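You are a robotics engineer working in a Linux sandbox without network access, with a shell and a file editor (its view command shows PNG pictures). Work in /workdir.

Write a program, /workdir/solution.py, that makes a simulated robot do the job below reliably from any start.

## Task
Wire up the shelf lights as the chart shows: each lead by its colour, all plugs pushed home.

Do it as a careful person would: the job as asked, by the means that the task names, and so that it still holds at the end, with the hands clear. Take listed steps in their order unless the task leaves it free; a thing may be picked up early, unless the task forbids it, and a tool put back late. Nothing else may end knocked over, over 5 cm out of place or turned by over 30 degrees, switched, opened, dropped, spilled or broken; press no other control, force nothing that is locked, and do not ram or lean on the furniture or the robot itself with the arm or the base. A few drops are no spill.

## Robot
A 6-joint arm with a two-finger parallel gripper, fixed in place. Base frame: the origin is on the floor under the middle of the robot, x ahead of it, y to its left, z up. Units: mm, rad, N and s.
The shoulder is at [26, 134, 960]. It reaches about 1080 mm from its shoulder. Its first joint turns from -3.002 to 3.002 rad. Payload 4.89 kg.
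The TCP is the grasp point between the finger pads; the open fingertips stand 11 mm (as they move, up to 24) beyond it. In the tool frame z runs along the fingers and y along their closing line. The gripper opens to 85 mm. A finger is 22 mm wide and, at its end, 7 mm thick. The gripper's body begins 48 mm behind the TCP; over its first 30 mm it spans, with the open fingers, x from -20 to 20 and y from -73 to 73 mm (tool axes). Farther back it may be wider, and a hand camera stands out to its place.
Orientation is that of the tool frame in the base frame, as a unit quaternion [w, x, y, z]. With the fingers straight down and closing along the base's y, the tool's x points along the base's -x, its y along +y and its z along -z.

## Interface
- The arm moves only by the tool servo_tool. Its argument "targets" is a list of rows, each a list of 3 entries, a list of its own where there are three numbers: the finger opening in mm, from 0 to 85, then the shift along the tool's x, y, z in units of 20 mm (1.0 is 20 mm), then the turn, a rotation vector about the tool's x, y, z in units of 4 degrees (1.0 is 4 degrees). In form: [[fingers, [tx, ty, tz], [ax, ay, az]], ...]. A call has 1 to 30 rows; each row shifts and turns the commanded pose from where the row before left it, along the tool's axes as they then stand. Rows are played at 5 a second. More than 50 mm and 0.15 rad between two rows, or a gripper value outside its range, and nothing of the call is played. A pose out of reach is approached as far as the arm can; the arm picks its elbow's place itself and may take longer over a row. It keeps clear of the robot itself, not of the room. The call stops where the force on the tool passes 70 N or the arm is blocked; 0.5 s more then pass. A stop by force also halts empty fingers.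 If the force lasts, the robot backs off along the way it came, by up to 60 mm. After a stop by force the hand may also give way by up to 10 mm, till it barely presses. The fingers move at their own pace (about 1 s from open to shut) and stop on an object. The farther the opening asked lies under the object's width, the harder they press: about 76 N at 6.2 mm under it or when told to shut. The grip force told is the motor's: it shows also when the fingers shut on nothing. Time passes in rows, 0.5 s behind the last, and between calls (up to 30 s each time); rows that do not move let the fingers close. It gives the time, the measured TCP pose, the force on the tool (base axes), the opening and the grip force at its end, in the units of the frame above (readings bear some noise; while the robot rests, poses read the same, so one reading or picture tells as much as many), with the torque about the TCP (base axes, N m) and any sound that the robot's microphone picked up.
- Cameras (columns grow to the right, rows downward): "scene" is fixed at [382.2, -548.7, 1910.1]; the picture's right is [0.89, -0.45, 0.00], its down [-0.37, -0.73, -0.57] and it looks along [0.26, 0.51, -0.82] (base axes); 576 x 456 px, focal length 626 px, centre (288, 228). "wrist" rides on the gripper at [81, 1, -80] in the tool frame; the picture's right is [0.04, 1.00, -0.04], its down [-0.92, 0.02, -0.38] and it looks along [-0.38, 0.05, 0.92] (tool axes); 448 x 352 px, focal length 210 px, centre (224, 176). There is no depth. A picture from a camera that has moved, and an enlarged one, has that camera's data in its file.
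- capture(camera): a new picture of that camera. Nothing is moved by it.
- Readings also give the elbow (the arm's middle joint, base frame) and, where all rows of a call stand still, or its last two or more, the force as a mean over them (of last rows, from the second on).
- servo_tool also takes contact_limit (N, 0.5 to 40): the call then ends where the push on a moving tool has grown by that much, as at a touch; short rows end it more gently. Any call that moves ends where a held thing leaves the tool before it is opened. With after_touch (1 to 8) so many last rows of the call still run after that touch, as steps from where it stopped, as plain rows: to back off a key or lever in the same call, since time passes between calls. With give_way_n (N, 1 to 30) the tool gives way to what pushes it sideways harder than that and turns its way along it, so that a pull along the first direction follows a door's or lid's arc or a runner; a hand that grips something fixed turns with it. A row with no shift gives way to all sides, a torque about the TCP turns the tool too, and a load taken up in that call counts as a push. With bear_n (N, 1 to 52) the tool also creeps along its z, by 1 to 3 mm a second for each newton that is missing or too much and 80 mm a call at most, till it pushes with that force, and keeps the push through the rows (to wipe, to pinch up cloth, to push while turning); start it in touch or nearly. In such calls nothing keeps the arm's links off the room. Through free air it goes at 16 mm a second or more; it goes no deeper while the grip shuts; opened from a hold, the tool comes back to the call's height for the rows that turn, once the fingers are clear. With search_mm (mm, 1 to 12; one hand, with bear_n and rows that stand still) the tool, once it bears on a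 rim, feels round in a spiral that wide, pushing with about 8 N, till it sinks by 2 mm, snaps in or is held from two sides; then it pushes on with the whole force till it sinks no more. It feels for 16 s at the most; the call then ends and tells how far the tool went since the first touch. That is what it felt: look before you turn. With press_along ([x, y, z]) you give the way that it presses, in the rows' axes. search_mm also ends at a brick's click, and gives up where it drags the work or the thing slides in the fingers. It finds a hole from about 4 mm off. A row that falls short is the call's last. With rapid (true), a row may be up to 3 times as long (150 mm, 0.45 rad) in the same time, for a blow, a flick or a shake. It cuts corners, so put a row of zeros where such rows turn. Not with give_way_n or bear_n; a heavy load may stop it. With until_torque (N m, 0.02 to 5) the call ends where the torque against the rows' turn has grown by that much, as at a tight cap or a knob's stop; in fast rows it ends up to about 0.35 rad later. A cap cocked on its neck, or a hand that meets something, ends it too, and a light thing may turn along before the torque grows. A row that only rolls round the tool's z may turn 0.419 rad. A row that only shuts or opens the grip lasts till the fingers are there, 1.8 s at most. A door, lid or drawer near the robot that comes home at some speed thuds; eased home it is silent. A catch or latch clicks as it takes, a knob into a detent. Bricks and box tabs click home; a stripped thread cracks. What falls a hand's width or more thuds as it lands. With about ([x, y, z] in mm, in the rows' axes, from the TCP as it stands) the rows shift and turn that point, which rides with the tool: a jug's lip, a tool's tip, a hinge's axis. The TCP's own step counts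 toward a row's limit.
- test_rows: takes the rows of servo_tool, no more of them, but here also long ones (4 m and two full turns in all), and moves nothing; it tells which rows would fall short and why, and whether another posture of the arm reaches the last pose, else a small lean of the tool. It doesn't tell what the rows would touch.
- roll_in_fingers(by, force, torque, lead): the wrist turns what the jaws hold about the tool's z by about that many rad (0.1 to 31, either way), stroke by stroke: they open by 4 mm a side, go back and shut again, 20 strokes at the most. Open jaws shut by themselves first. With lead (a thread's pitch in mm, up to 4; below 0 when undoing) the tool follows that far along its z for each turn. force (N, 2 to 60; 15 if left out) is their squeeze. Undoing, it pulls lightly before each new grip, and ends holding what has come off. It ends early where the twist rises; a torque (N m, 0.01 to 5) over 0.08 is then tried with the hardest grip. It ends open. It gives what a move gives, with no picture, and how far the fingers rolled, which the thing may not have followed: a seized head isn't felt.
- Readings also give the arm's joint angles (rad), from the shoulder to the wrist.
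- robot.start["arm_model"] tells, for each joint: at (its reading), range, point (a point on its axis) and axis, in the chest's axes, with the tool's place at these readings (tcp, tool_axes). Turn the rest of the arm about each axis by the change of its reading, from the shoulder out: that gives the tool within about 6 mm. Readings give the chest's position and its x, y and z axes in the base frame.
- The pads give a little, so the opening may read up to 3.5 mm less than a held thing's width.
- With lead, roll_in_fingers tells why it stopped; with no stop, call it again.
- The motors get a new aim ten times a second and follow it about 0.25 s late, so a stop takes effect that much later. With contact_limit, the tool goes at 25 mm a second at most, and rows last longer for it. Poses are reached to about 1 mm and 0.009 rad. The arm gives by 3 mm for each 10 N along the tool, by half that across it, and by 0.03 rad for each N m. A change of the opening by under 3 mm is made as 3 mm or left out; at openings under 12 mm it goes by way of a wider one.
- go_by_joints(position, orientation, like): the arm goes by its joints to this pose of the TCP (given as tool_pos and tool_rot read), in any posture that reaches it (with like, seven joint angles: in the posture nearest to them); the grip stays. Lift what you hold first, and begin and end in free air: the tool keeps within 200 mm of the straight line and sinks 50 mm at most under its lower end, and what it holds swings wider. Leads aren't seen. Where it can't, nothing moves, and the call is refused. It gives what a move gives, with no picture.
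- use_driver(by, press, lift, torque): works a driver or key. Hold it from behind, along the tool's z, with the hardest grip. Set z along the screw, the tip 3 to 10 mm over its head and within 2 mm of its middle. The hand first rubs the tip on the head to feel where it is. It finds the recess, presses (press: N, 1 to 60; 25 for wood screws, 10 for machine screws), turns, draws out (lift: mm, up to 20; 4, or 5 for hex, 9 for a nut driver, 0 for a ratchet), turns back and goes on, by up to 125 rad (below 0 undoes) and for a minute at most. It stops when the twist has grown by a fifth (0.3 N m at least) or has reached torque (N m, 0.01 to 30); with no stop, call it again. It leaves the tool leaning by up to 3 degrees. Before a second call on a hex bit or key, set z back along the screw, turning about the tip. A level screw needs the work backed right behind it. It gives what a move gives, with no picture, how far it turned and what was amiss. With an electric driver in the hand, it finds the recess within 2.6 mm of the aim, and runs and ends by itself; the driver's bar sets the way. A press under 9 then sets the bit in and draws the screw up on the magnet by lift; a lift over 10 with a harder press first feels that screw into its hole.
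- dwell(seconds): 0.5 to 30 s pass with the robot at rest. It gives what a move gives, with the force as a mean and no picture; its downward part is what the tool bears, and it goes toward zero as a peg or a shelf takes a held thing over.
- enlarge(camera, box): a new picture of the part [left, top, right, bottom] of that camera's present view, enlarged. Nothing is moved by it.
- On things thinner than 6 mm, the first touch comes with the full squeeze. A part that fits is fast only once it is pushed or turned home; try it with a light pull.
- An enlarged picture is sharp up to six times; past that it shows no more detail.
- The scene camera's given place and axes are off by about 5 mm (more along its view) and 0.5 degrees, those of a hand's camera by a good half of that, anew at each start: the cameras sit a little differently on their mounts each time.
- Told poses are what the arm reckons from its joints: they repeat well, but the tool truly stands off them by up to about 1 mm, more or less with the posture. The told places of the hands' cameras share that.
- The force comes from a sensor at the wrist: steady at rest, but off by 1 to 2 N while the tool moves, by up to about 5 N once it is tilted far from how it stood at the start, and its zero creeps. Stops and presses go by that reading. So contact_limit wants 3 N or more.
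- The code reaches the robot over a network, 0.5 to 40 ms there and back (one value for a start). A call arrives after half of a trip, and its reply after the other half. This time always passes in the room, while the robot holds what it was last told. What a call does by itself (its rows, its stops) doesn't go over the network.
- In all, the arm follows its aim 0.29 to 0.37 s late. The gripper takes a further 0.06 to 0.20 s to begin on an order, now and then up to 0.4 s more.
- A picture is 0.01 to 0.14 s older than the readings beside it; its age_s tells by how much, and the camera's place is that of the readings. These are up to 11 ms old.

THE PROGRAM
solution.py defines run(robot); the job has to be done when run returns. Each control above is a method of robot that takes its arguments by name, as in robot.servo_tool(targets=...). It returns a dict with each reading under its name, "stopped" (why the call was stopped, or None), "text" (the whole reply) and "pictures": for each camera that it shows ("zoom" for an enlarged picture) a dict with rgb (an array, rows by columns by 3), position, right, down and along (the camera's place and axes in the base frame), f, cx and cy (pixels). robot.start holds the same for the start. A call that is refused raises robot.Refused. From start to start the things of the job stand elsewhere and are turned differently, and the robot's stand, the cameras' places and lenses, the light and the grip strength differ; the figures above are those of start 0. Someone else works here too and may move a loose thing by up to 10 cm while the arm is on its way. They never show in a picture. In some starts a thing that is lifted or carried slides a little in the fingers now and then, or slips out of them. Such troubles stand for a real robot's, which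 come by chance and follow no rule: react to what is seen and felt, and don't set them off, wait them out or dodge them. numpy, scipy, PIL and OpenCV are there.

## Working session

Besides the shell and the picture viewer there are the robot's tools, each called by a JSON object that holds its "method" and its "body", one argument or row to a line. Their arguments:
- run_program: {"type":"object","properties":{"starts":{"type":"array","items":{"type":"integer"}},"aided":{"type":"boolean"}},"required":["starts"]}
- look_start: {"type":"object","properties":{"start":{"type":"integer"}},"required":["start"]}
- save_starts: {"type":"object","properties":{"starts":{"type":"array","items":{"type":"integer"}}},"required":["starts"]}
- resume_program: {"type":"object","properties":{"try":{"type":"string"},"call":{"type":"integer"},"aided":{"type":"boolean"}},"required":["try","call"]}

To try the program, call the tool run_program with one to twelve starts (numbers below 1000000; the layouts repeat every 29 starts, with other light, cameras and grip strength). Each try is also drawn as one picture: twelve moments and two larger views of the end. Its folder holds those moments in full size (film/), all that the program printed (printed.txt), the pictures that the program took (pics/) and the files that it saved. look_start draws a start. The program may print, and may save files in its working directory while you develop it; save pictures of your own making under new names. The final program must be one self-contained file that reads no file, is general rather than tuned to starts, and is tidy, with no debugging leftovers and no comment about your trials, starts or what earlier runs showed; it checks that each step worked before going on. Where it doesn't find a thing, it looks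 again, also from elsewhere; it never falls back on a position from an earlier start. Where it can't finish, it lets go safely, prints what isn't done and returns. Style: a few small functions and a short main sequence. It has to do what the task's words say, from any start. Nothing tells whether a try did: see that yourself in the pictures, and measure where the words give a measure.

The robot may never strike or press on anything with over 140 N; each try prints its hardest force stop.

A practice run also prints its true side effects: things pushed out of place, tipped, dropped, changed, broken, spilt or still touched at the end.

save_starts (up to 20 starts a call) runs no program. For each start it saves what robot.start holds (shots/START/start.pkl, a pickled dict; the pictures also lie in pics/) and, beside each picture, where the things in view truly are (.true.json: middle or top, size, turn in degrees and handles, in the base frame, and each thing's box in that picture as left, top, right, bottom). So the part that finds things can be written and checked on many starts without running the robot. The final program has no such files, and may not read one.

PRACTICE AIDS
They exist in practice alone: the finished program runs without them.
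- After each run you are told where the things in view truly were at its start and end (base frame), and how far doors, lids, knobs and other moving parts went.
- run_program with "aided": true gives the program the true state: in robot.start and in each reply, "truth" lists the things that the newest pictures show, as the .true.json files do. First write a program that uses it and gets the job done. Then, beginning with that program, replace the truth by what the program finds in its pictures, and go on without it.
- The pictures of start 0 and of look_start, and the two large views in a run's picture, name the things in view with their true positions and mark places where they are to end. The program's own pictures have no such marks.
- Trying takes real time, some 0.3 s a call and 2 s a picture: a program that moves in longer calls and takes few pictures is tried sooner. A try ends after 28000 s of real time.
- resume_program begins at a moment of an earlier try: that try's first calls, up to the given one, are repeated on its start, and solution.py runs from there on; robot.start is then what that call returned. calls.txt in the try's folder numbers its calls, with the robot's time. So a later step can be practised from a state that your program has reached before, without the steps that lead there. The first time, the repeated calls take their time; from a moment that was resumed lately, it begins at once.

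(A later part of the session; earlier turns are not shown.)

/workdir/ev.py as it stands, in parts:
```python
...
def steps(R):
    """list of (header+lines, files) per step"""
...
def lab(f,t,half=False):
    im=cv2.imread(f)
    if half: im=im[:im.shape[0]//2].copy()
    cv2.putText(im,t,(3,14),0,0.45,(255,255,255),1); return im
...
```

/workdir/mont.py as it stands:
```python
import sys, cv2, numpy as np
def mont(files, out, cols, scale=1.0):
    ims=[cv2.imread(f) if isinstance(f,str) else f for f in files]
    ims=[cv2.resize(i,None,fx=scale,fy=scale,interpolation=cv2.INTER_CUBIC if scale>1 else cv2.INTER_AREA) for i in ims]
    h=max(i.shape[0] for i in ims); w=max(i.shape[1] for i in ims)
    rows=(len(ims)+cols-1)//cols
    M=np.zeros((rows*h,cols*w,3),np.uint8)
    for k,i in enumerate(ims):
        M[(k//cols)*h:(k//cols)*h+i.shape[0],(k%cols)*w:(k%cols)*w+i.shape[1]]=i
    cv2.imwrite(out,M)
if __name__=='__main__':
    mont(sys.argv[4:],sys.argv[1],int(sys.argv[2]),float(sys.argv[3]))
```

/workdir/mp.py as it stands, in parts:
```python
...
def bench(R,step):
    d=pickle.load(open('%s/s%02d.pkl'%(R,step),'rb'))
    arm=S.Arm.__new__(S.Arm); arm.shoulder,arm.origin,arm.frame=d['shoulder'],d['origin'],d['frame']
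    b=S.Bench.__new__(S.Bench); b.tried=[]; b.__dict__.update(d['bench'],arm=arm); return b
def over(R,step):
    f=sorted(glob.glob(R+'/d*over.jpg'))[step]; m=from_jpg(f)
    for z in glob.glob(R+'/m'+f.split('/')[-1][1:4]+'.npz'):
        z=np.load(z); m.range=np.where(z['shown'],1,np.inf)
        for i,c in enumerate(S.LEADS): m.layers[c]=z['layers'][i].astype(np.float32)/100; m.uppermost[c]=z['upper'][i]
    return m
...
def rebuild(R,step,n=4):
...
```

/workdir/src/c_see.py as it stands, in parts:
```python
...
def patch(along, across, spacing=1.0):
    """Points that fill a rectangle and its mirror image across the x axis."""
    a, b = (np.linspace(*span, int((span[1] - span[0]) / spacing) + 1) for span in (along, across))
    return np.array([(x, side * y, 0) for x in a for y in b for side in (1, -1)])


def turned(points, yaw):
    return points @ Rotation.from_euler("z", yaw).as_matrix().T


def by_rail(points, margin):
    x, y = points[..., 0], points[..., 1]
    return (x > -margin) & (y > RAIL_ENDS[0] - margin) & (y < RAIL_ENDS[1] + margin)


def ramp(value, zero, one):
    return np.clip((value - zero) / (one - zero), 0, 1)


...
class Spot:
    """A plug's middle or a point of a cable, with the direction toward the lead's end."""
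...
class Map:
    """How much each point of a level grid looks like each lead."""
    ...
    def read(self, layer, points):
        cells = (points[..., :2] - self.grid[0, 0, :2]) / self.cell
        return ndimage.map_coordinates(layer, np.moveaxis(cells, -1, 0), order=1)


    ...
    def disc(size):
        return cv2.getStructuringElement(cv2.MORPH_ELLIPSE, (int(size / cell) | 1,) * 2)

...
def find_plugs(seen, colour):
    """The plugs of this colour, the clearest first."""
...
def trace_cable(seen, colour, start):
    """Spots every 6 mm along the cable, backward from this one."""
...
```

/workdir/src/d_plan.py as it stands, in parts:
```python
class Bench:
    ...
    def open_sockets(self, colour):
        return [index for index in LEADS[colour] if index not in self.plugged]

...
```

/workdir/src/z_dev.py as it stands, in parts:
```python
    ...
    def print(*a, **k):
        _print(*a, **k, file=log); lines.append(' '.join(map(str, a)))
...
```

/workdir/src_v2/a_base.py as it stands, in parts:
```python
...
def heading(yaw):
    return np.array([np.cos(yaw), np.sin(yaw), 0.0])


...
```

{"method": "run_program", "body": {
  "starts": [6,9,11,12,13,14,15,16,17,18,19,20]
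}}

```text
start 6: the program ran to its end; ended at 977 s after 529 calls; force stops 0; side effects: none; picture: runs/029_start6/film.png
truly, at the start (base frame, mm): black lead middle [701.0, -114.0, 738.0]; black plug middle [723.0, 4.0, 739.0], turned -173.0 degrees; black plug middle [594.0, -183.0, 740.0], turned -135.0 degrees; red lead middle [708.0, -84.0, 738.0]; red plug middle [753.0, 45.0, 739.0], turned -9.0 degrees; red plug middle [657.0, -206.0, 739.0], turned -173.0 degrees; yellow lead middle [810.0, 325.0, 736.0]; yellow plug middle [852.0, 497.0, 739.0], turned -15.0 degrees; yellow plug middle [764.0, 152.0, 739.0], turned 167.0 degrees; green lead middle [708.0, 219.0, 736.0]; green plug middle [694.0, 409.0, 739.0], turned 13.0 degrees; green plug middle [621.0, 70.0, 739.0], turned -51.0 degrees; blue lead middle [756.0, 419.0, 737.0]; blue plug middle [782.0, 607.0, 739.0], turned 32.0 degrees; blue plug middle [660.0, 236.0, 739.0], turned -174.0 degrees
truly, at the end (base frame, mm): black lead middle [818.0, 510.0, 757.0]; black plug middle [903.0, 536.0, 768.0], turned 71.0 degrees; black plug middle [880.0, 450.0, 768.0], turned -103.0 degrees; red lead middle [785.0, 388.0, 759.0]; red plug middle [869.0, 408.0, 768.0], turned -91.0 degrees; red plug middle [845.0, 320.0, 768.0], turned -83.0 degrees; yellow lead middle [726.0, 192.0, 753.0]; yellow plug middle [833.0, 272.0, 769.0], turned -127.0 degrees; yellow plug middle [782.0, 81.0, 768.0], turned -136.0 degrees; green lead middle [710.0, 131.0, 751.0]; green plug middle [822.0, 231.0, 768.0], turned -92.0 degrees; green plug middle [757.0, -16.0, 768.0], turned -132.0 degrees; blue lead middle [693.0, 62.0, 749.0]; blue plug middle [811.0, 190.0, 768.0], turned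 -102.0 degrees; blue plug middle [731.0, -113.0, 768.0], turned -108.0 degrees
All ten plugs are home. failed steps 1 aside 6

start 9: the program ran to its end; ended at 935 s after 485 calls; force stops 0; side effects: none; picture: runs/029_start9/film.png
truly, at the start (base frame, mm): black lead middle [687.0, 258.0, 735.0]; black plug middle [669.0, 396.0, 738.0], turned -177.0 degrees; black plug middle [722.0, 130.0, 738.0], turned 19.0 degrees; red lead middle [639.0, 210.0, 735.0]; red plug middle [636.0, 350.0, 738.0], turned -168.0 degrees; red plug middle [640.0, 71.0, 738.0], turned 16.0 degrees; yellow lead middle [596.0, 679.0, 734.0]; yellow plug middle [588.0, 859.0, 738.0], turned 48.0 degrees; yellow plug middle [627.0, 501.0, 738.0], turned 162.0 degrees; green lead middle [673.0, 454.0, 734.0]; green plug middle [642.0, 652.0, 738.0], turned 13.0 degrees; green plug middle [714.0, 257.0, 738.0], turned -176.0 degrees; blue lead middle [530.0, 601.0, 734.0]; blue plug middle [504.0, 815.0, 738.0], turned 26.0 degrees; blue plug middle [536.0, 387.0, 738.0], turned -150.0 degrees
truly, at the end (base frame, mm): black lead middle [581.0, 747.0, 758.0]; black plug middle [646.0, 808.0, 767.0], turned 96.0 degrees; black plug middle [657.0, 720.0, 767.0], turned -82.0 degrees; red lead middle [595.0, 615.0, 769.0]; red plug middle [661.0, 676.0, 767.0], turned 100.0 degrees; red plug middle [673.0, 585.0, 767.0], turned -84.0 degrees; yellow lead middle [609.0, 428.0, 751.0]; yellow plug middle [680.0, 538.0, 767.0], turned -87.0 degrees; yellow plug middle [706.0, 341.0, 767.0], turned -108.0 degrees; green lead middle [619.0, 360.0, 749.0]; green plug middle [686.0, 496.0, 767.0], turned -76.0 degrees; green plug middle [718.0, 242.0,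 767.0], turned -102.0 degrees; blue lead middle [630.0, 291.0, 748.0]; blue plug middle [691.0, 454.0, 767.0], turned -103.0 degrees; blue plug middle [731.0, 143.0, 767.0], turned -90.0 degrees
All ten plugs are home. failed steps 1 aside 4

start 11: the program ran to its end; ended at 1302 s after 692 calls; force stops 0; side effects: none; picture: runs/029_start11/film.png
truly, at the start (base frame, mm): black lead middle [545.0, 53.0, 751.0]; black plug middle [507.0, 187.0, 754.0], turned -164.0 degrees; black plug middle [564.0, -86.0, 754.0], turned 11.0 degrees; red lead middle [622.0, 80.0, 751.0]; red plug middle [576.0, 209.0, 754.0], turned -169.0 degrees; red plug middle [639.0, -47.0, 754.0], turned -25.0 degrees; yellow lead middle [671.0, 455.0, 751.0]; yellow plug middle [644.0, 631.0, 754.0], turned 17.0 degrees; yellow plug middle [681.0, 280.0, 754.0], turned -172.0 degrees; green lead middle [607.0, 221.0, 752.0]; green plug middle [571.0, 413.0, 754.0], turned 35.0 degrees; green plug middle [661.0, 43.0, 754.0], turned -125.0 degrees; blue lead middle [546.0, 500.0, 750.0]; blue plug middle [565.0, 720.0, 754.0], turned 1.0 degrees; blue plug middle [531.0, 280.0, 754.0], turned 160.0 degrees
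truly, at the end (base frame, mm): black lead middle [633.0, 612.0, 774.0]; black plug middle [710.0, 655.0, 783.0], turned 84.0 degrees; black plug middle [705.0, 567.0, 783.0], turned -94.0 degrees; red lead middle [629.0, 467.0, 772.0]; red plug middle [702.0, 523.0, 782.0], turned 32.0 degrees; red plug middle [697.0, 431.0, 783.0], turned 89.0 degrees; yellow lead middle [605.0, 294.0, 769.0]; yellow plug middle [694.0, 383.0, 783.0], turned -94.0 degrees; yellow plug middle [681.0, 185.0, 783.0], turned -98.0 degrees; green lead middle [602.0, 220.0, 764.0]; green plug middle [692.0, 341.0, 783.0], turned -48.0 degrees; green plug middle [677.0, 86.0, 783.0], turned -107.0 degrees; blue lead middle [599.0, 147.0, 766.0]; blue plug middle [689.0, 299.0, 783.0], turned -89.0 degrees; blue plug middle [671.0, -14.0, 783.0], turned 110.0 degrees; wiring chart middle [944.0, 419.0, 878.0], turned -84.0 degrees
All ten plugs are home. failed steps 3 aside 8

start 12: the program ran to its end; ended at 994 s after 521 calls; force stops 0; side effects: none; picture: runs/029_start12/film.png
truly, at the start (base frame, mm): black lead middle [486.0, 156.0, 750.0]; black plug middle [445.0, 290.0, 753.0], turned 44.0 degrees; black plug middle [525.0, 26.0, 753.0], turned 52.0 degrees; red lead middle [594.0, 261.0, 750.0]; red plug middle [573.0, 401.0, 753.0], turned 14.0 degrees; red plug middle [606.0, 121.0, 753.0], turned 177.0 degrees; yellow lead middle [507.0, 578.0, 754.0]; yellow plug middle [509.0, 753.0, 753.0], turned 172.0 degrees; yellow plug middle [573.0, 432.0, 754.0], turned 31.0 degrees; green lead middle [544.0, 401.0, 750.0]; green plug middle [545.0, 601.0, 753.0], turned 0.0 degrees; green plug middle [563.0, 201.0, 753.0], turned 178.0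 degrees; blue lead middle [413.0, 665.0, 750.0]; blue plug middle [361.0, 855.0, 753.0], turned -8.0 degrees; blue plug middle [484.0, 487.0, 753.0], turned -12.0 degrees
truly, at the end (base frame, mm): black lead middle [436.0, 760.0, 771.0]; black plug middle [501.0, 816.0, 782.0], turned 93.0 degrees; black plug middle [520.0, 729.0, 782.0], turned -107.0 degrees; red lead middle [522.0, 604.0, 788.0]; red plug middle [530.0, 685.0, 782.0], turned 77.0 degrees; red plug middle [549.0, 596.0, 781.0], turned -149.0 degrees; yellow lead middle [505.0, 426.0, 769.0]; yellow plug middle [560.0, 549.0, 782.0], turned -78.0 degrees; yellow plug middle [603.0, 356.0, 782.0], turned 103.0 degrees; green lead middle [517.0, 365.0, 763.0]; green plug middle [569.0, 508.0, 782.0], turned -87.0 degrees; green plug middle [625.0, 258.0, 782.0], turned -87.0 degrees; blue lead middle [530.0, 291.0, 763.0]; blue plug middle [578.0, 466.0, 782.0], turned -72.0 degrees; blue plug middle [646.0, 161.0, 782.0], turned -91.0 degrees; wiring chart middle [810.0, 543.0, 883.0], turned -81.0 degrees
All ten plugs are home. failed steps 1 aside 5

start 13: the program ran to its end; ended at 853 s after 463 calls; force stops 0; side effects: none; picture: runs/029_start13/film.png
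truly, at the start (base frame, mm): black lead middle [558.0, 4.0, 736.0]; black plug middle [513.0, 131.0, 740.0], turned -156.0 degrees; black plug middle [538.0, -130.0, 740.0], turned -21.0 degrees; red lead middle [617.0, -25.0, 736.0]; red plug middle [609.0, 112.0, 740.0], turned -165.0 degrees; red plug middle [583.0, -161.0, 740.0], turned -15.0 degrees; yellow lead middle [544.0, 407.0, 736.0]; yellow plug middle [608.0, 560.0, 740.0], turned -47.0 degrees; yellow plug middle [595.0, 264.0, 740.0], turned 55.0 degrees; green lead middle [459.0, 290.0, 736.0]; green plug middle [469.0, 469.0, 740.0], turned -22.0 degrees; green plug middle [566.0, 135.0, 740.0], turned -133.0 degrees; blue lead middle [563.0, 487.0, 737.0]; blue plug middle [508.0, 693.0, 740.0], turned -148.0 degrees; blue plug middle [625.0, 280.0, 740.0], turned 31.0 degrees
truly, at the end (base frame, mm): black lead middle [549.0, 555.0, 760.0]; black plug middle [622.0, 609.0, 769.0], turned 85.0 degrees; black plug middle [627.0, 521.0, 769.0], turned -88.0 degrees; red lead middle [555.0, 426.0, 758.0]; red plug middle [628.0, 476.0, 768.0], turned 39.0 degrees; red plug middle [634.0, 386.0, 769.0], turned -88.0 degrees; yellow lead middle [560.0, 226.0, 754.0]; yellow plug middle [636.0, 337.0, 769.0], turned -99.0 degrees; yellow plug middle [648.0, 139.0, 769.0], turned 104.0 degrees; green lead middle [564.0, 165.0, 751.0]; green plug middle [639.0, 294.0, 769.0], turned -154.0 degrees; green plug middle [653.0, 39.0, 769.0], turned -98.0 degrees; blue lead middle [567.0, 93.0, 750.0]; blue plug middle [642.0, 251.0, 769.0], turned -83.0 degrees; blue plug middle [659.0, -61.0, 768.0], turned -117.0 degrees; wiring chart middle [909.0, 285.0, 857.0], turned -96.0 degrees
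All ten plugs are home. failed steps 0 aside 4

start 14: the program ran to its end; ended at 1439 s after 883 calls; force stops 0; side effects: none; picture: runs/029_start14/film.png
truly, at the start (base frame, mm): black lead middle [586.0, 28.0, 753.0]; black plug middle [508.0, 142.0, 756.0], turned -143.0 degrees; black plug middle [636.0, -102.0, 756.0], turned 26.0 degrees; red lead middle [621.0, 87.0, 753.0]; red plug middle [643.0, 215.0, 756.0], turned 139.0 degrees; red plug middle [675.0, -36.0, 756.0], turned 24.0 degrees; yellow lead middle [599.0, 488.0, 752.0]; yellow plug middle [555.0, 663.0, 756.0], turned -164.0 degrees; yellow plug middle [613.0, 313.0, 756.0], turned -22.0 degrees; green lead middle [563.0, 388.0, 752.0]; green plug middle [549.0, 579.0, 756.0], turned -150.0 degrees; green plug middle [574.0, 205.0, 756.0], turned 24.0 degrees; blue lead middle [530.0, 482.0, 753.0]; blue plug middle [476.0, 697.0, 756.0], turned 19.0 degrees; blue plug middle [590.0, 268.0, 756.0], turned -103.0 degrees
truly, at the end (base frame, mm): black lead middle [520.0, 616.0, 775.0]; black plug middle [588.0, 675.0, 785.0], turned 26.0 degrees; black plug middle [602.0, 589.0, 785.0], turned -84.0 degrees; red lead middle [544.0, 482.0, 774.0]; red plug middle [610.0, 544.0, 785.0], turned 59.0 degrees; red plug middle [624.0, 457.0, 785.0], turned -123.0 degrees; yellow lead middle [600.0, 485.0, 752.0]; yellow plug middle [561.0, 660.0, 756.0], turned -162.0 degrees; yellow plug middle [613.0, 313.0, 756.0], turned -25.0 degrees; green lead middle [582.0, 223.0, 770.0]; green plug middle [637.0, 364.0, 785.0], turned -11.0 degrees; green plug middle [679.0, 112.0, 785.0], turned 100.0 degrees; blue lead middle [587.0, 154.0, 766.0]; blue plug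 middle [644.0, 320.0, 785.0], turned 172.0 degrees; blue plug middle [694.0, 14.0, 785.0], turned -67.0 degrees; wiring chart middle [900.0, 410.0, 880.0], turned -92.0 degrees
Not done: a plug has not snapped home on these leads: yellow. failed steps 24 aside 2

start 15: the program ran to its end; ended at 1749 s after 953 calls; force stops 0; side effects: none; picture: runs/029_start15/film.png
truly, at the start (base frame, mm): black lead middle [582.0, 3.0, 733.0]; black plug middle [609.0, 138.0, 736.0], turned -21.0 degrees; black plug middle [618.0, -126.0, 736.0], turned -152.0 degrees; red lead middle [707.0, 25.0, 733.0]; red plug middle [740.0, 146.0, 736.0], turned -175.0 degrees; red plug middle [597.0, -36.0, 736.0], turned -94.0 degrees; yellow lead middle [830.0, 490.0, 733.0]; yellow plug middle [873.0, 665.0, 736.0], turned 155.0 degrees; yellow plug middle [807.0, 312.0, 736.0], turned -10.0 degrees; green lead middle [705.0, 247.0, 733.0]; green plug middle [710.0, 448.0, 736.0], turned -2.0 degrees; green plug middle [695.0, 45.0, 736.0], turned 176.0 degrees; blue lead middle [779.0, 439.0, 733.0]; blue plug middle [842.0, 651.0, 736.0], turned -11.0 degrees; blue plug middle [722.0, 225.0, 736.0], turned 151.0 degrees
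truly, at the end (base frame, mm): black lead middle [753.0, 622.0, 744.0]; black plug middle [877.0, 569.0, 765.0], turned 75.0 degrees; black plug middle [662.0, 654.0, 664.0], turned -144.0 degrees; red lead middle [763.0, 405.0, 755.0]; red plug middle [847.0, 440.0, 765.0], turned 20.0 degrees; red plug middle [828.0, 351.0, 765.0], turned 104.0 degrees; yellow lead middle [711.0, 224.0, 751.0]; yellow plug middle [817.0, 304.0, 766.0], turned -104.0 degrees; yellow plug middle [772.0, 110.0, 765.0], turned -115.0 degrees; green lead middle [697.0, 154.0, 747.0]; green plug middle [807.0, 262.0, 766.0], turned -112.0 degrees; green plug middle [750.0, 13.0, 765.0], turned 90.0 degrees; blue lead middle [682.0, 86.0, 749.0]; blue plug middle [797.0, 220.0, 765.0], turned -101.0 degrees; blue plug middle [727.0, -84.0, 765.0], turned 89.0 degrees
Not done: a plug has not snapped home on these leads: black. failed steps 47 aside 4

start 16: the program ran to its end; ended at 1117 s after 584 calls; force stops 0; side effects: none; picture: runs/029_start16/film.png
truly, at the start (base frame, mm): black lead middle [674.0, -212.0, 742.0]; black plug middle [714.0, -78.0, 745.0], turned -23.0 degrees; black plug middle [695.0, -344.0, 745.0], turned -154.0 degrees; red lead middle [715.0, -139.0, 742.0]; red plug middle [723.0, -1.0, 745.0], turned 13.0 degrees; red plug middle [700.0, -278.0, 745.0], turned -1.0 degrees; yellow lead middle [758.0, 292.0, 742.0]; yellow plug middle [817.0, 456.0, 745.0], turned -31.0 degrees; yellow plug middle [743.0, 114.0, 745.0], turned 172.0 degrees; green lead middle [678.0, 210.0, 742.0]; green plug middle [741.0, 401.0, 745.0], turned -18.0 degrees; green plug middle [640.0, 13.0, 745.0], turned 175.0 degrees; blue lead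 middle [676.0, 338.0, 741.0]; blue plug middle [706.0, 557.0, 745.0], turned -7.0 degrees; blue plug middle [611.0, 130.0, 745.0], turned 154.0 degrees
truly, at the end (base frame, mm): black lead middle [778.0, 451.0, 758.0]; black plug middle [850.0, 470.0, 774.0], turned -59.0 degrees; black plug middle [834.0, 384.0, 775.0], turned -92.0 degrees; red lead middle [757.0, 332.0, 772.0]; red plug middle [825.0, 339.0, 774.0], turned 61.0 degrees; red plug middle [809.0, 252.0, 775.0], turned -102.0 degrees; yellow lead middle [698.0, 122.0, 758.0]; yellow plug middle [800.0, 203.0, 775.0], turned -98.0 degrees; yellow plug middle [763.0, 8.0, 775.0], turned -139.0 degrees; green lead middle [686.0, 54.0, 756.0]; green plug middle [791.0, 160.0, 775.0], turned -96.0 degrees; green plug middle [744.0, -90.0, 774.0], turned 149.0 degrees; blue lead middle [674.0, -19.0, 755.0]; blue plug middle [784.0, 117.0, 775.0], turned -98.0 degrees; blue plug middle [726.0, -189.0, 774.0], turned -148.0 degrees
All ten plugs are home. failed steps 1 aside 9

start 17: the program ran to its end; ended at 848 s after 476 calls; force stops 0; side effects: none; picture: runs/029_start17/film.png
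truly, at the start (base frame, mm): black lead middle [475.0, 249.0, 742.0]; black plug middle [435.0, 384.0, 745.0], turned -168.0 degrees; black plug middle [513.0, 113.0, 745.0], turned 20.0 degrees; red lead middle [514.0, 344.0, 742.0]; red plug middle [523.0, 484.0, 745.0], turned 173.0 degrees; red plug middle [501.0, 204.0, 745.0], turned 0.0 degrees; yellow lead middle [421.0, 785.0, 742.0]; yellow plug middle [449.0, 949.0, 745.0], turned 156.0 degrees; yellow plug middle [490.0, 644.0, 746.0], turned 34.0 degrees; green lead middle [507.0, 497.0, 742.0]; green plug middle [511.0, 697.0, 745.0], turned 7.0 degrees; green plug middle [539.0, 304.0, 746.0], turned -125.0 degrees; blue lead middle [356.0, 647.0, 741.0]; blue plug middle [344.0, 864.0, 745.0], turned -164.0 degrees; blue plug middle [410.0, 448.0, 745.0], turned 61.0 degrees
truly, at the end (base frame, mm): black lead middle [421.0, 826.0, 764.0]; black plug middle [485.0, 887.0, 774.0], turned 97.0 degrees; black plug middle [503.0, 800.0, 774.0], turned -80.0 degrees; red lead middle [449.0, 694.0, 774.0]; red plug middle [512.0, 757.0, 775.0], turned 175.0 degrees; red plug middle [532.0, 666.0, 774.0], turned -76.0 degrees; yellow lead middle [484.0, 500.0, 760.0]; yellow plug middle [542.0, 620.0, 775.0], turned -116.0 degrees; yellow plug middle [584.0, 427.0, 774.0], turned 104.0 degrees; green lead middle [498.0, 435.0, 758.0]; green plug middle [550.0, 579.0, 774.0], turned 102.0 degrees; green plug middle [604.0, 329.0, 774.0], turned 104.0 degrees; blue lead middle [511.0, 371.0, 756.0]; blue plug middle [560.0, 538.0, 774.0], turned -59.0 degrees; blue plug middle [625.0, 231.0, 774.0], turned 134.0 degrees
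All ten plugs are home. failed steps 0 aside 4

start 18: the program ran to its end; ended at 2156 s after 1131 calls; force stops 0; side effects: none; picture: runs/029_start18/film.png
truly, at the start (base frame, mm): black lead middle [585.0, 125.0, 747.0]; black plug middle [528.0, 251.0, 751.0], turned -140.0 degrees; black plug middle [612.0, -10.0, 751.0], turned -8.0 degrees; red lead middle [664.0, 158.0, 747.0]; red plug middle [605.0, 273.0, 750.0], turned -122.0 degrees; red plug middle [668.0, 19.0, 750.0], turned 1.0 degrees; yellow lead middle [634.0, 633.0, 747.0]; yellow plug middle [674.0, 800.0, 750.0], turned -25.0 degrees; yellow plug middle [631.0, 467.0, 750.0], turned 178.0 degrees; green lead middle [594.0, 515.0, 748.0]; green plug middle [589.0, 715.0, 750.0], turned 173.0 degrees; green plug middle [606.0, 314.0, 750.0], turned 7.0 degrees; blue lead middle [583.0, 626.0, 749.0]; blue plug middle [536.0, 836.0, 751.0], turned -148.0 degrees; blue plug middle [588.0, 420.0, 751.0], turned -23.0 degrees
truly, at the end (base frame, mm): black lead middle [619.0, 666.0, 757.0]; black plug middle [702.0, 750.0, 779.0], turned 88.0 degrees; black plug middle [582.0, 538.0, 750.0], turned -17.0 degrees; red lead middle [626.0, 570.0, 768.0]; red plug middle [700.0, 618.0, 779.0], turned 39.0 degrees; red plug middle [701.0, 526.0, 779.0], turned -92.0 degrees; yellow lead middle [617.0, 378.0, 764.0]; yellow plug middle [700.0, 478.0, 779.0], turned -90.0 degrees; yellow plug middle [699.0, 280.0, 779.0], turned -62.0 degrees; green lead middle [623.0, 294.0, 762.0]; green plug middle [700.0, 436.0, 779.0], turned -90.0 degrees; green plug middle [698.0, 179.0, 779.0], turned -106.0 degrees; blue lead middle [623.0, 236.0, 762.0]; blue plug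 middle [700.0, 393.0, 779.0], turned 83.0 degrees; blue plug middle [696.0, 81.0, 779.0], turned 90.0 degrees; wiring chart middle [924.0, 291.0, 875.0], turned -88.0 degrees
Not done: a plug has not snapped home on these leads: black. failed steps 22 aside 5

start 19: the program ran to its end; ended at 990 s after 540 calls; force stops 0; side effects: none; picture: runs/029_start19/film.png
truly, at the start (base frame, mm): black lead middle [463.0, 53.0, 749.0]; black plug middle [474.0, 190.0, 753.0], turned -7.0 degrees; black plug middle [505.0, -62.0, 753.0], turned -134.0 degrees; red lead middle [627.0, 72.0, 750.0]; red plug middle [599.0, 207.0, 753.0], turned -151.0 degrees; red plug middle [628.0, -68.0, 753.0], turned -9.0 degrees; yellow lead middle [501.0, 522.0, 749.0]; yellow plug middle [513.0, 697.0, 753.0], turned -15.0 degrees; yellow plug middle [516.0, 346.0, 753.0], turned -6.0 degrees; green lead middle [544.0, 236.0, 749.0]; green plug middle [612.0, 410.0, 753.0], turned -39.0 degrees; green plug middle [573.0, 44.0, 753.0], turned -163.0 degrees; blue lead middle [437.0, 629.0, 749.0]; blue plug middle [478.0, 828.0, 753.0], turned -49.0 degrees; blue plug middle [507.0, 428.0, 753.0], turned -138.0 degrees
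truly, at the end (base frame, mm): black lead middle [545.0, 649.0, 773.0]; black plug middle [617.0, 704.0, 782.0], turned -80.0 degrees; black plug middle [623.0, 616.0, 782.0], turned -87.0 degrees; red lead middle [553.0, 516.0, 767.0]; red plug middle [624.0, 571.0, 782.0], turned 53.0 degrees; red plug middle [629.0, 481.0, 781.0], turned -120.0 degrees; yellow lead middle [552.0, 328.0, 764.0]; yellow plug middle [632.0, 432.0, 782.0], turned -83.0 degrees; yellow plug middle [641.0, 234.0, 781.0], turned 144.0 degrees; green lead middle [556.0, 260.0, 768.0]; green plug middle [634.0, 389.0, 782.0], turned 100.0 degrees; green plug middle [647.0, 134.0, 782.0], turned 123.0 degrees; blue lead middle [560.0, 186.0, 762.0]; blue plug middle [635.0, 346.0, 782.0], turned -52.0 degrees; blue plug middle [652.0, 34.0, 781.0], turned 108.0 degrees
All ten plugs are home. failed steps 2 aside 4

start 20: the program ran to its end; ended at 909 s after 484 calls; force stops 0; side effects: none; picture: runs/029_start20/film.png
truly, at the start (base frame, mm): black lead middle [528.0, 246.0, 741.0]; black plug middle [454.0, 358.0, 744.0], turned 29.0 degrees; black plug middle [561.0, 116.0, 744.0], turned 178.0 degrees; red lead middle [574.0, 288.0, 741.0]; red plug middle [485.0, 376.0, 744.0], turned 48.0 degrees; red plug middle [616.0, 162.0, 744.0], turned -171.0 degrees; yellow lead middle [507.0, 659.0, 740.0]; yellow plug middle [454.0, 824.0, 744.0], turned 156.0 degrees; yellow plug middle [535.0, 481.0, 744.0], turned 106.0 degrees; green lead middle [512.0, 427.0, 741.0]; green plug middle [454.0, 608.0, 744.0], turned 2.0 degrees; green plug middle [621.0, 269.0, 744.0], turned -179.0 degrees; blue lead middle [337.0, 703.0, 738.0]; blue plug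 middle [400.0, 884.0, 744.0], turned -48.0 degrees; blue plug middle [433.0, 536.0, 744.0], turned -129.0 degrees
truly, at the end (base frame, mm): black lead middle [446.0, 757.0, 760.0]; black plug middle [506.0, 820.0, 772.0], turned 104.0 degrees; black plug middle [529.0, 733.0, 772.0], turned 105.0 degrees; red lead middle [485.0, 616.0, 766.0]; red plug middle [540.0, 692.0, 772.0], turned -74.0 degrees; red plug middle [564.0, 601.0, 772.0], turned -72.0 degrees; yellow lead middle [521.0, 437.0, 756.0]; yellow plug middle [576.0, 556.0, 772.0], turned -76.0 degrees; yellow plug middle [627.0, 365.0, 772.0], turned -80.0 degrees; green lead middle [549.0, 361.0, 756.0]; green plug middle [587.0, 516.0, 772.0], turned -75.0 degrees; green plug middle [653.0, 268.0, 772.0], turned -77.0 degrees; blue lead middle [560.0, 306.0, 753.0]; blue plug middle [598.0, 476.0, 772.0], turned -73.0 degrees; blue plug middle [679.0, 172.0, 772.0], turned -83.0 degrees; wiring chart middle [827.0, 556.0, 863.0], turned -80.0 degrees
All ten plugs are home. failed steps 0 aside 5
```

```bash
cd /workdir; cat > sm.py <<'E'
import sys,re
from ev import *
def brief(h):
    L=h.split('\n'); s=re.sub(r'array|[\(\)\[\]\',]| t [\d.]+','',L[0]); s=re.sub(r'\s+',' ',s).replace('True','F').replace('False','-').replace('. 5.','').replace('. ',' ')
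    for l in L[1:]:
        l=l.strip()
        if l.startswith('recheck'): s+=' | rc '+('None' if 'None' in l else l.split('), ')[-1][:-1].replace('True','F').replace('False','-'))
        elif l.startswith('touch'): s+=' t'+l.split()[1]+(' w'+l.split()[-1] if 'width' in l and 'FAILED' not in l else '')
        elif l.startswith('aside'): s+=' aside'+re.sub(r'\s+',' ',l[5:]).replace('30.]','').replace('16.]','').replace('[','')
        elif l.startswith('tail'): s+=' tail'+re.sub(r'\s+',' ',l[8:]).split('5.]')[0].replace('[','')
        elif l.startswith(('seat','search','again','FAILED')): s+=' '+' '.join(l.split()[:2])
        elif l.startswith('[call'): s+=' !'+l.split()[1]
    return s
if __name__=='__main__':
  for a in sys.argv[1:]:
    r,i,j=a.split(':'); print('==',r)
    for h,g in steps('runs/'+r)[int(i):int(j)]: print(brief(h))
E
python3 sm.py 029_start14:8:14 029_start15:0:9 029_start18:0:12
python3 - <<'E'
from ev import *
from mont import mont
ims=[]
for r,ks in (('029_start14',(10,11)),('029_start15',(0,1,2,3)),('029_start18',(0,1,2,3,8,30))):
    fs=sorted(glob.glob('runs/'+r+'/d*over.*g'))
    for k in ks:
        im=lab(fs[k],'',True)[50:]; cv2.putText(im,r+' %d'%k,(90,16),0,0.6,(255,255,255),1); ims.append(im)
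mont(ims,'v/a.png',2,0.7)
E
```

```text
== 029_start14
8 green -111 345 5.18 0.0 F 0.0 | rc 0.97, F t0.1 w12.9 tail -151. 413.  seat 8
9 green -139 414 1.91 0.0 F 0.0 | rc 0.96, F t-0.0 w12.9 seat 5
10 None
11 yellow -43 659 1.8 0.0 - 4.4 | rc None FAILED take
12 None
13 yellow -43 659 1.79 0.0 - 6.8 | rc None FAILED take
== 029_start15
0 black -179 191 1.37 0.0 F 0.1 | rc 0.86, F t-0.0 w12.2 tail -61. 410.  seat 0 again 0
1 black -166 481 4.6 0.0 F 0.7 | rc 0.87, F t3.5 w12.2 aside -124. 560.  4.6
2 black 43 -285 -0.21 0.0 F 0.0 | rc None FAILED take
3 black -155 557 5.02 42.0 - 1.0 | rc 0.97, - t-0.2 w2.1 aside -164. 610.  -1.41
4 black 4 -279 6.25 42.0 - 1.0 | rc None FAILED take
5 black 43 -283 -0.01 0.0 F 1.2 | rc None FAILED take
6 black 4 -279 6.19 42.0 - 2.2 | rc None FAILED take
7 black 45 -283 -0.14 0.0 F 2.4 | rc None FAILED take
8 red -50 231 1.96 0.0 F 3.0 | rc 0.98, F t0.1 w12.2 tail -151. 314.  seat 2
== 029_start18
0 black -185 171 2.3 0.0 F 0.1 | rc 0.93, F t-0.0 w12.4 tail -56. 408.  !89 seat 0
1 red -82 180 2.16 42.0 - 4.0 | rc 0.98, - t-0.1 w2.8 aside -65. 140.  1.95
2 black 38 -290 9.27 126 - 1.0 | rc None FAILED take
3 red -82 181 2.06 0.0 F 3.0 | rc 0.98, F t-0.3 w12.4 tail -72. 297.  seat 2
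4 black 47 -289 9.17 126 - 2.4 | rc None FAILED take
5 red -91 326 5.04 0.0 F 3.0 | rc 0.97, F t-0.1 w12.8 seat 3
6 blue -126 339 4.35 0.0 F 3.3 | rc 0.98, F t-0.3 w14.0 tail -153. 365.  seat 9
7 black -124 573 4.75 154 - 1.0 | rc 0.95, - t-0.3 w3.2
8 black -123 597 4.54 178 - 1.0 | rc 0.92, - t-0.4 w2.8
9 black -106 631 3.97 216 - 1.2 | rc 0.71, - t-0.4 w2.8
10 black -101 636 7.04 96 - 2.2 | rc 0.73, - t-0.3 w2.8 aside -105. 560.  1.56 !304
11 black -135 452 4.24 46 - 1.2 | rc None FAILED take
```

View /workdir/v/a.png

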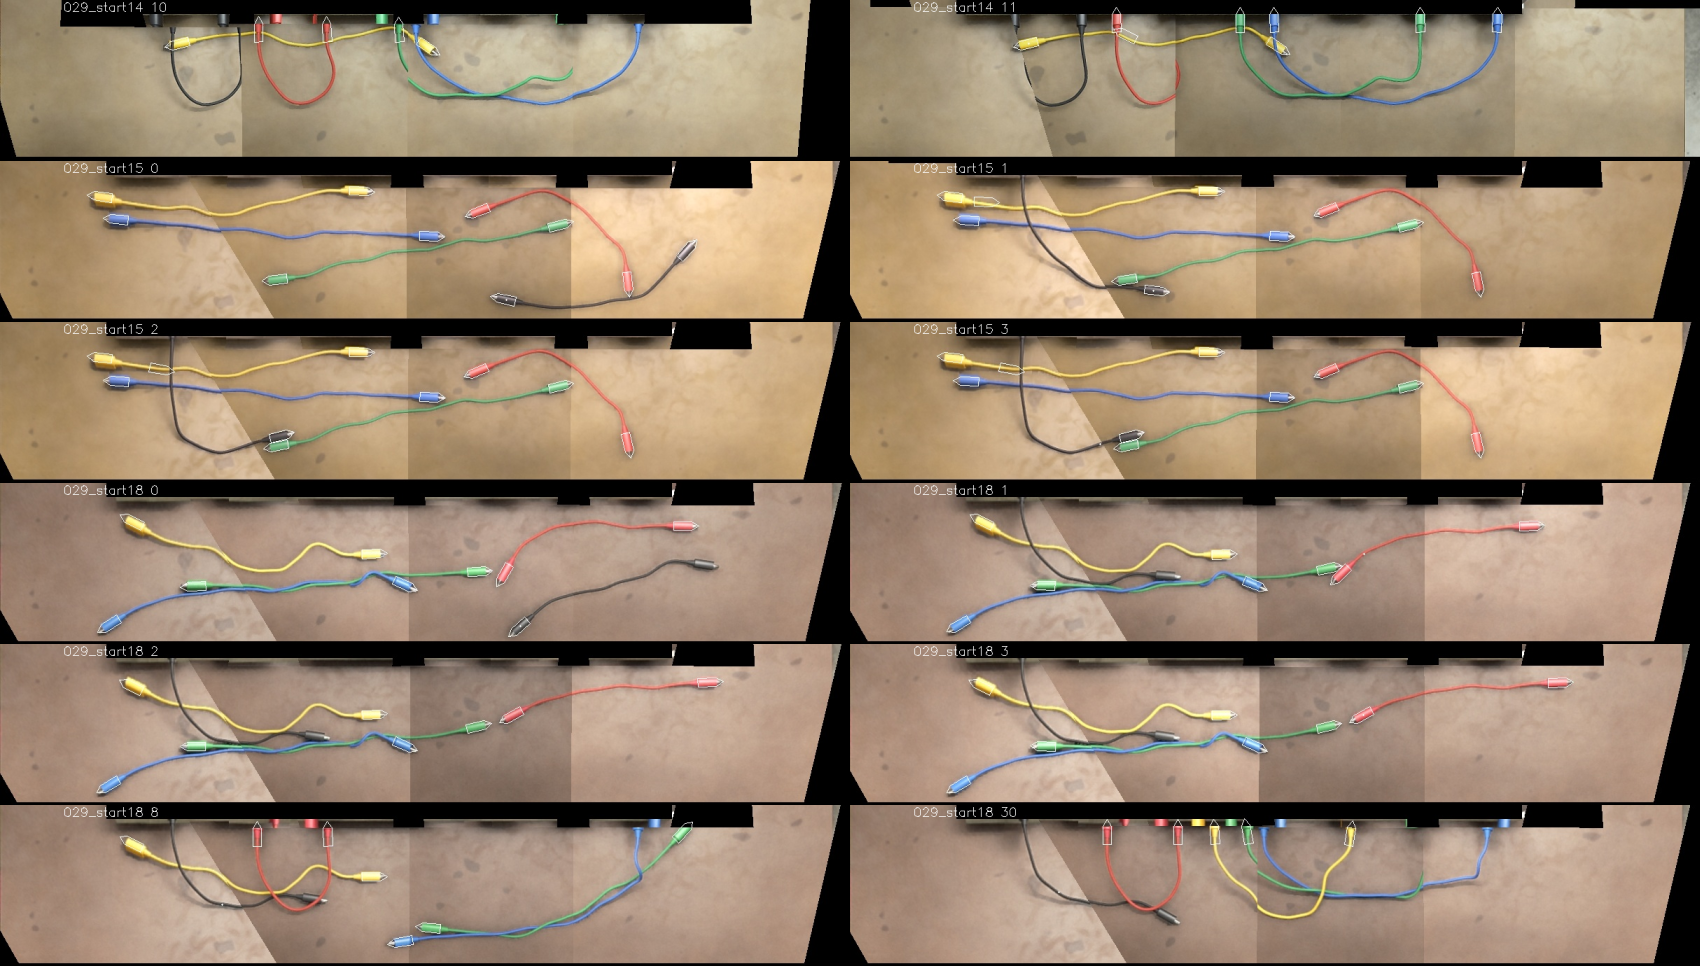

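```bash
cd /workdir && cat > bk.py <<'E'
from mp import *
from mont import mont
def feats(R,k):
    old=S.colour_layers
    def cl(rgb,cell):
        def tones(image):
            log = np.log(cv2.GaussianBlur(image.astype(np.float32), (0, 0), 0.7) + 8)
            return np.array([log[..., 0] - log[..., 1], log[..., 1] - log[..., 2], log.max(axis=2)])
        r,y,l=tones(rgb)-tones(cv2.medianBlur(rgb,61)); L=old(rgb,cell)
        return dict(red=-l,green=-r-y,blue=np.maximum.reduce([L[c] for c in ('red','green','blue','yellow')]))
    S.colour_layers=cl; me=cv2.morphologyEx; cv2.morphologyEx=lambda a,*b:a
    try: b,m=rebuild(R,k)
    finally: S.colour_layers=old; cv2.morphologyEx=me
    return m
if __name__=='__main__':
  for R in sorted(glob.glob('runs/027*')+glob.glob('runs/029_start[12]?')):
    b,m=rebuild(R,0); f=feats(R,0); P=S.find_plugs(m,'black')
    p=P[0]; T=np.array([s.pos for s in S.trace_cable(m,'black',S.Spot(p.pos-24*S.heading(p.yaw),p.yaw))]); body=p.pos+S.turned(S.patch((-11,11),(0.5,4.5)),p.yaw)
    d,g=f.layers['red'],f.layers['green']
    dm=cv2.dilate(d,np.ones((3,3)))
    print(R[9:],np.median(m.rgb[np.isfinite(m.range)],axis=0),'plugs',[round(float(q.score),2) for q in P],'n',len(T),'cable %.2f %.2f'%(np.median(m.read(dm,T)),np.median(m.read(g,T))),'body',np.percentile(m.read(d,body),[20,50]).round(2),'%.2f'%np.median(m.read(g,body)))
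  ims=[]
  for R,k in (('029_start18',8),('029_start14',9),('027_start9',6),('029_start15',3)):
    f=feats('runs/'+R,k); sl=np.s_[60:,130:730]
    ims+=[f.rgb[::-1,::-1,::-1][sl].copy()]+[cv2.applyColorMap(np.clip(v[::-1,::-1][sl]*255,0,255).astype(np.uint8),cv2.COLORMAP_TURBO) for v in (f.layers['red'],f.layers['green']*2+0.2)]
  mont(ims,'v/a.png',3)
E
python3 bk.py
```

```text
start1 [165. 134. 123.] plugs [0.93, 0.93] n 39 cable 0.84 0.22 body [0.1 0.5] 0.27
start10 [207. 150. 144.] plugs [0.89, 0.88] n 39 cable 0.85 0.25 body [0.2 0.6] 0.32
start3 [156. 126. 109.] plugs [0.92, 0.88] n 39 cable 0.74 0.26 body [0.1 0.5] 0.30
start6 [170. 144. 121.] plugs [0.89, 0.73] n 39 cable 0.80 0.17 body [0.4 0.6] 0.31
start8 [156. 149. 114.] plugs [0.88, 0.88] n 39 cable 0.57 0.30 body [-0.   0.3] 0.37
start9 [196. 163. 131.] plugs [0.83, 0.81, 0.68] n 12 cable 0.45 0.26 body [0.7 0.7] 0.24
start11 [156. 130. 113.] plugs [0.93, 0.9] n 39 cable 0.71 0.23 body [0.2 0.5] 0.31
start12 [188. 176. 132.] plugs [0.95, 0.92] n 39 cable 0.75 0.25 body [0.1 0.5] 0.37
start13 [187. 153. 121.] plugs [0.91, 0.91] n 39 cable 0.74 0.25 body [0.1 0.4] 0.41
start14 [175. 160. 132.] plugs [0.94, 0.81] n 39 cable 0.98 0.22 body [0.1 0.5] 0.33
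start15 [187. 158. 123.] plugs [0.92, 0.91, 0.77] n 39 cable 0.72 0.27 body [0.1 0.5] 0.38
start16 [160. 133. 101.] plugs [0.76, 0.63] n 39 cable 0.59 0.19 body [0.5 0.8] 0.26
start17 [228. 171. 168.] plugs [0.92, 0.9, 0.66] n 39 cable 0.79 0.17 body [0.3 0.6] 0.30
start18 [171. 144. 127.] plugs [0.68] n 39 cable 0.64 0.12 body [0.1 0.4] 0.25
start19 [145. 127.  95.] plugs [0.94, 0.91, 0.88] n 6 cable 0.85 0.28 body [0.4 0.7] 0.43
start20 [168. 124. 102.] plugs [0.91, 0.9, 0.74] n 39 cable 0.64 0.24 body [0.3 0.6] 0.46
```

View /workdir/v/a.png

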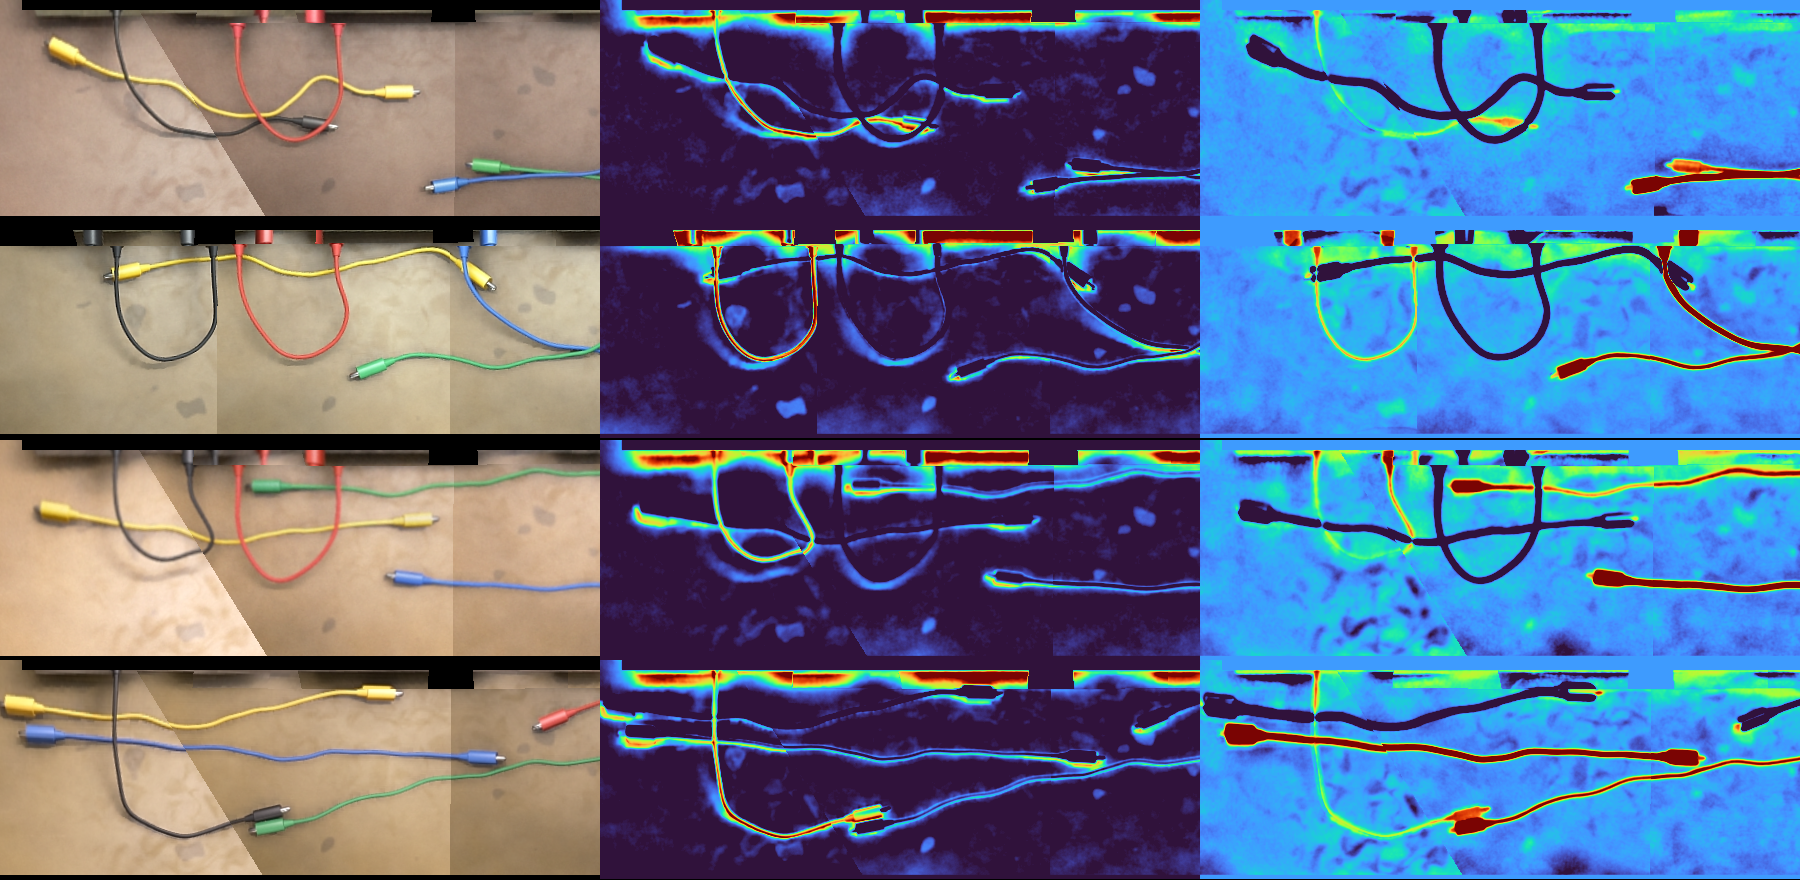

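```bash
cd /workdir && nproc && cat > bk2.py <<'E'
from bk import *
from ev import steps
import os
if not os.path.exists('v/feats.pkl'):
    D=[]
    for R in sorted(glob.glob('runs/027*')+glob.glob('runs/029*')):
        for k in range(4):
            b=bench(R,k); n=len(b.open_sockets('black'))
            if n:
                f=feats(R,k); D.append((R[5:],k,n,f.layers['red'],f.layers['green'],f.layers['blue'],np.isfinite(f.range)&~S.by_rail(f.grid,12)&(f.y>-250),b.edge))
    pickle.dump(D,open('v/feats.pkl','wb'))
D=pickle.load(open('v/feats.pkl','rb'))
def ev(par):
    cap,w,lo,hi,cl=par; true,false=[],[]
    for R,k,n,d,g,c,ok,e in D:
        m=S.Map((e,-300),(70,915),5,1.0)
        l=S.ramp(np.minimum(d,cap)+w*np.clip(g,-0.4,0.4),lo,hi)*(1-cv2.dilate(c,S.disc(5)))
        m.layers['black']=cv2.morphologyEx(l.astype(np.float32),cv2.MORPH_CLOSE,S.disc(cl))*ok
        P=[p for p in S.find_plugs(m,'black') if n==2 or np.hypot(p.pos[0],p.pos[1]-671)>45]
        s=[p.score for p in P]+[0,0]; true+=s[:n]; false+=[(round(float(p.score),2),int(p.pos[0])) for p in P[n:]]
    return '%s true %s med %.2f false %s'%(par,np.sort(true)[:7].round(2).tolist(),np.median(true),sorted(false)[::-1][:5])
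from multiprocessing import Pool
if __name__=='__main__':
    for r in Pool(4).map(ev,[(0.7,1.5,0.6,0.9,7),(0.7,1.5,0.5,0.8,7),(0.7,1.5,0.5,0.8,9),(0.7,2.5,0.6,0.9,7),(0.6,2.5,0.65,0.95,9),(0.6,2,0.55,0.85,7),(0.6,2,0.55,0.85,9),(0.5,2,0.55,0.8,9),(0.5,2,0.55,0.8,7),(0.5,1.5,0.45,0.75,9)]): print(r)
E
python3 bk2.py
```

```text
2multiprocessing.pool.RemoteTraceback: 
"""
Traceback (most recent call last):
  File "/workdir/bk2.py", line 17, in ev
    l=S.ramp(np.minimum(d,cap)+w*np.clip(g,-0.4,0.4),lo,hi)*(1-cv2.dilate(c,S.disc(5)))
                                                                            ^^^^^^
AttributeError: module 'solution' has no attribute 'disc'
"""

The above exception was the direct cause of the following exception:

Traceback (most recent call last):
  File "/workdir/bk2.py", line 24, in <module>
    for r in Pool(4).map(ev,[(0.7,1.5,0.6,0.9,7),(0.7,1.5,0.5,0.8,7),(0.7,1.5,0.5,0.8,9),(0.7,2.5,0.6,0.9,7),(0.6,2.5,0.65,0.95,9),(0.6,2,0.55,0.85,7),(0.6,2,0.55,0.85,9),(0.5,2,0.55,0.8,9),(0.5,2,0.55,0.8,7),(0.5,1.5,0.45,0.75,9)]): print(r)
             ~~~~~~~~~~~^^^^^^^^^^^^^^^^^^^^^^^^^^^^^^^^^^^^^^^^^^^^^^^^^^^^^^^^^^^^^^^^^^^^^^^^^^^^^^^^^^^^^^^^^^^^^^^^^^^^^^^^^^^^^^^^^^^^^^^^^^^^^^^^^^^^^^^^^^^^^^^^^^^^^^^^^^^^^^^^^^^^^^^^^^^^^^^^^^^^^^^^^^^^^^^^^^^^^^^^^^^^^^^^
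AttributeError: module 'solution' has no attribute 'disc'
```

```bash
cd /workdir && sed -i 's/S.disc(/disc(/g; s/^import os/import os\ndisc=lambda n:cv2.getStructuringElement(cv2.MORPH_ELLIPSE,(n,n))/; s/Pool(4)/Pool(2)/' bk2.py && python3 bk2.py 2>&1 | tail -12
```

```text
(0.7, 1.5, 0.6, 0.9, 7) true [0.0, 0.0, 0.0, 0.0, 0.63, 0.65, 0.66] med 0.88 false []
(0.7, 1.5, 0.5, 0.8, 7) true [0.0, 0.0, 0.0, 0.64, 0.65, 0.65, 0.65] med 0.86 false []
(0.7, 1.5, 0.5, 0.8, 9) true [0.0, 0.0, 0.0, 0.64, 0.64, 0.64, 0.65] med 0.87 false [(0.62, -34)]
(0.7, 2.5, 0.6, 0.9, 7) true [0.0, 0.0, 0.0, 0.66, 0.66, 0.66, 0.67] med 0.86 false [(0.64, -34), (0.63, -34)]
(0.6, 2.5, 0.65, 0.95, 9) true [0.0, 0.0, 0.0, 0.66, 0.67, 0.68, 0.68] med 0.87 false [(0.63, -34)]
(0.6, 2, 0.55, 0.85, 7) true [0.0, 0.0, 0.0, 0.65, 0.66, 0.66, 0.68] med 0.86 false [(0.62, -34), (0.62, -34)]
(0.6, 2, 0.55, 0.85, 9) true [0.0, 0.0, 0.0, 0.66, 0.67, 0.67, 0.68] med 0.86 false [(0.64, -34), (0.62, -34)]
(0.5, 2, 0.55, 0.8, 9) true [0.0, 0.0, 0.0, 0.67, 0.67, 0.67, 0.68] med 0.85 false [(0.65, -34), (0.63, -34)]
(0.5, 2, 0.55, 0.8, 7) true [0.0, 0.0, 0.0, 0.66, 0.67, 0.68, 0.69] med 0.85 false [(0.64, -34), (0.63, -34)]
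(0.5, 1.5, 0.45, 0.75, 9) true [0.0, 0.0, 0.0, 0.66, 0.66, 0.67, 0.68] med 0.84 false [(0.64, -34), (0.63, -34)]
```

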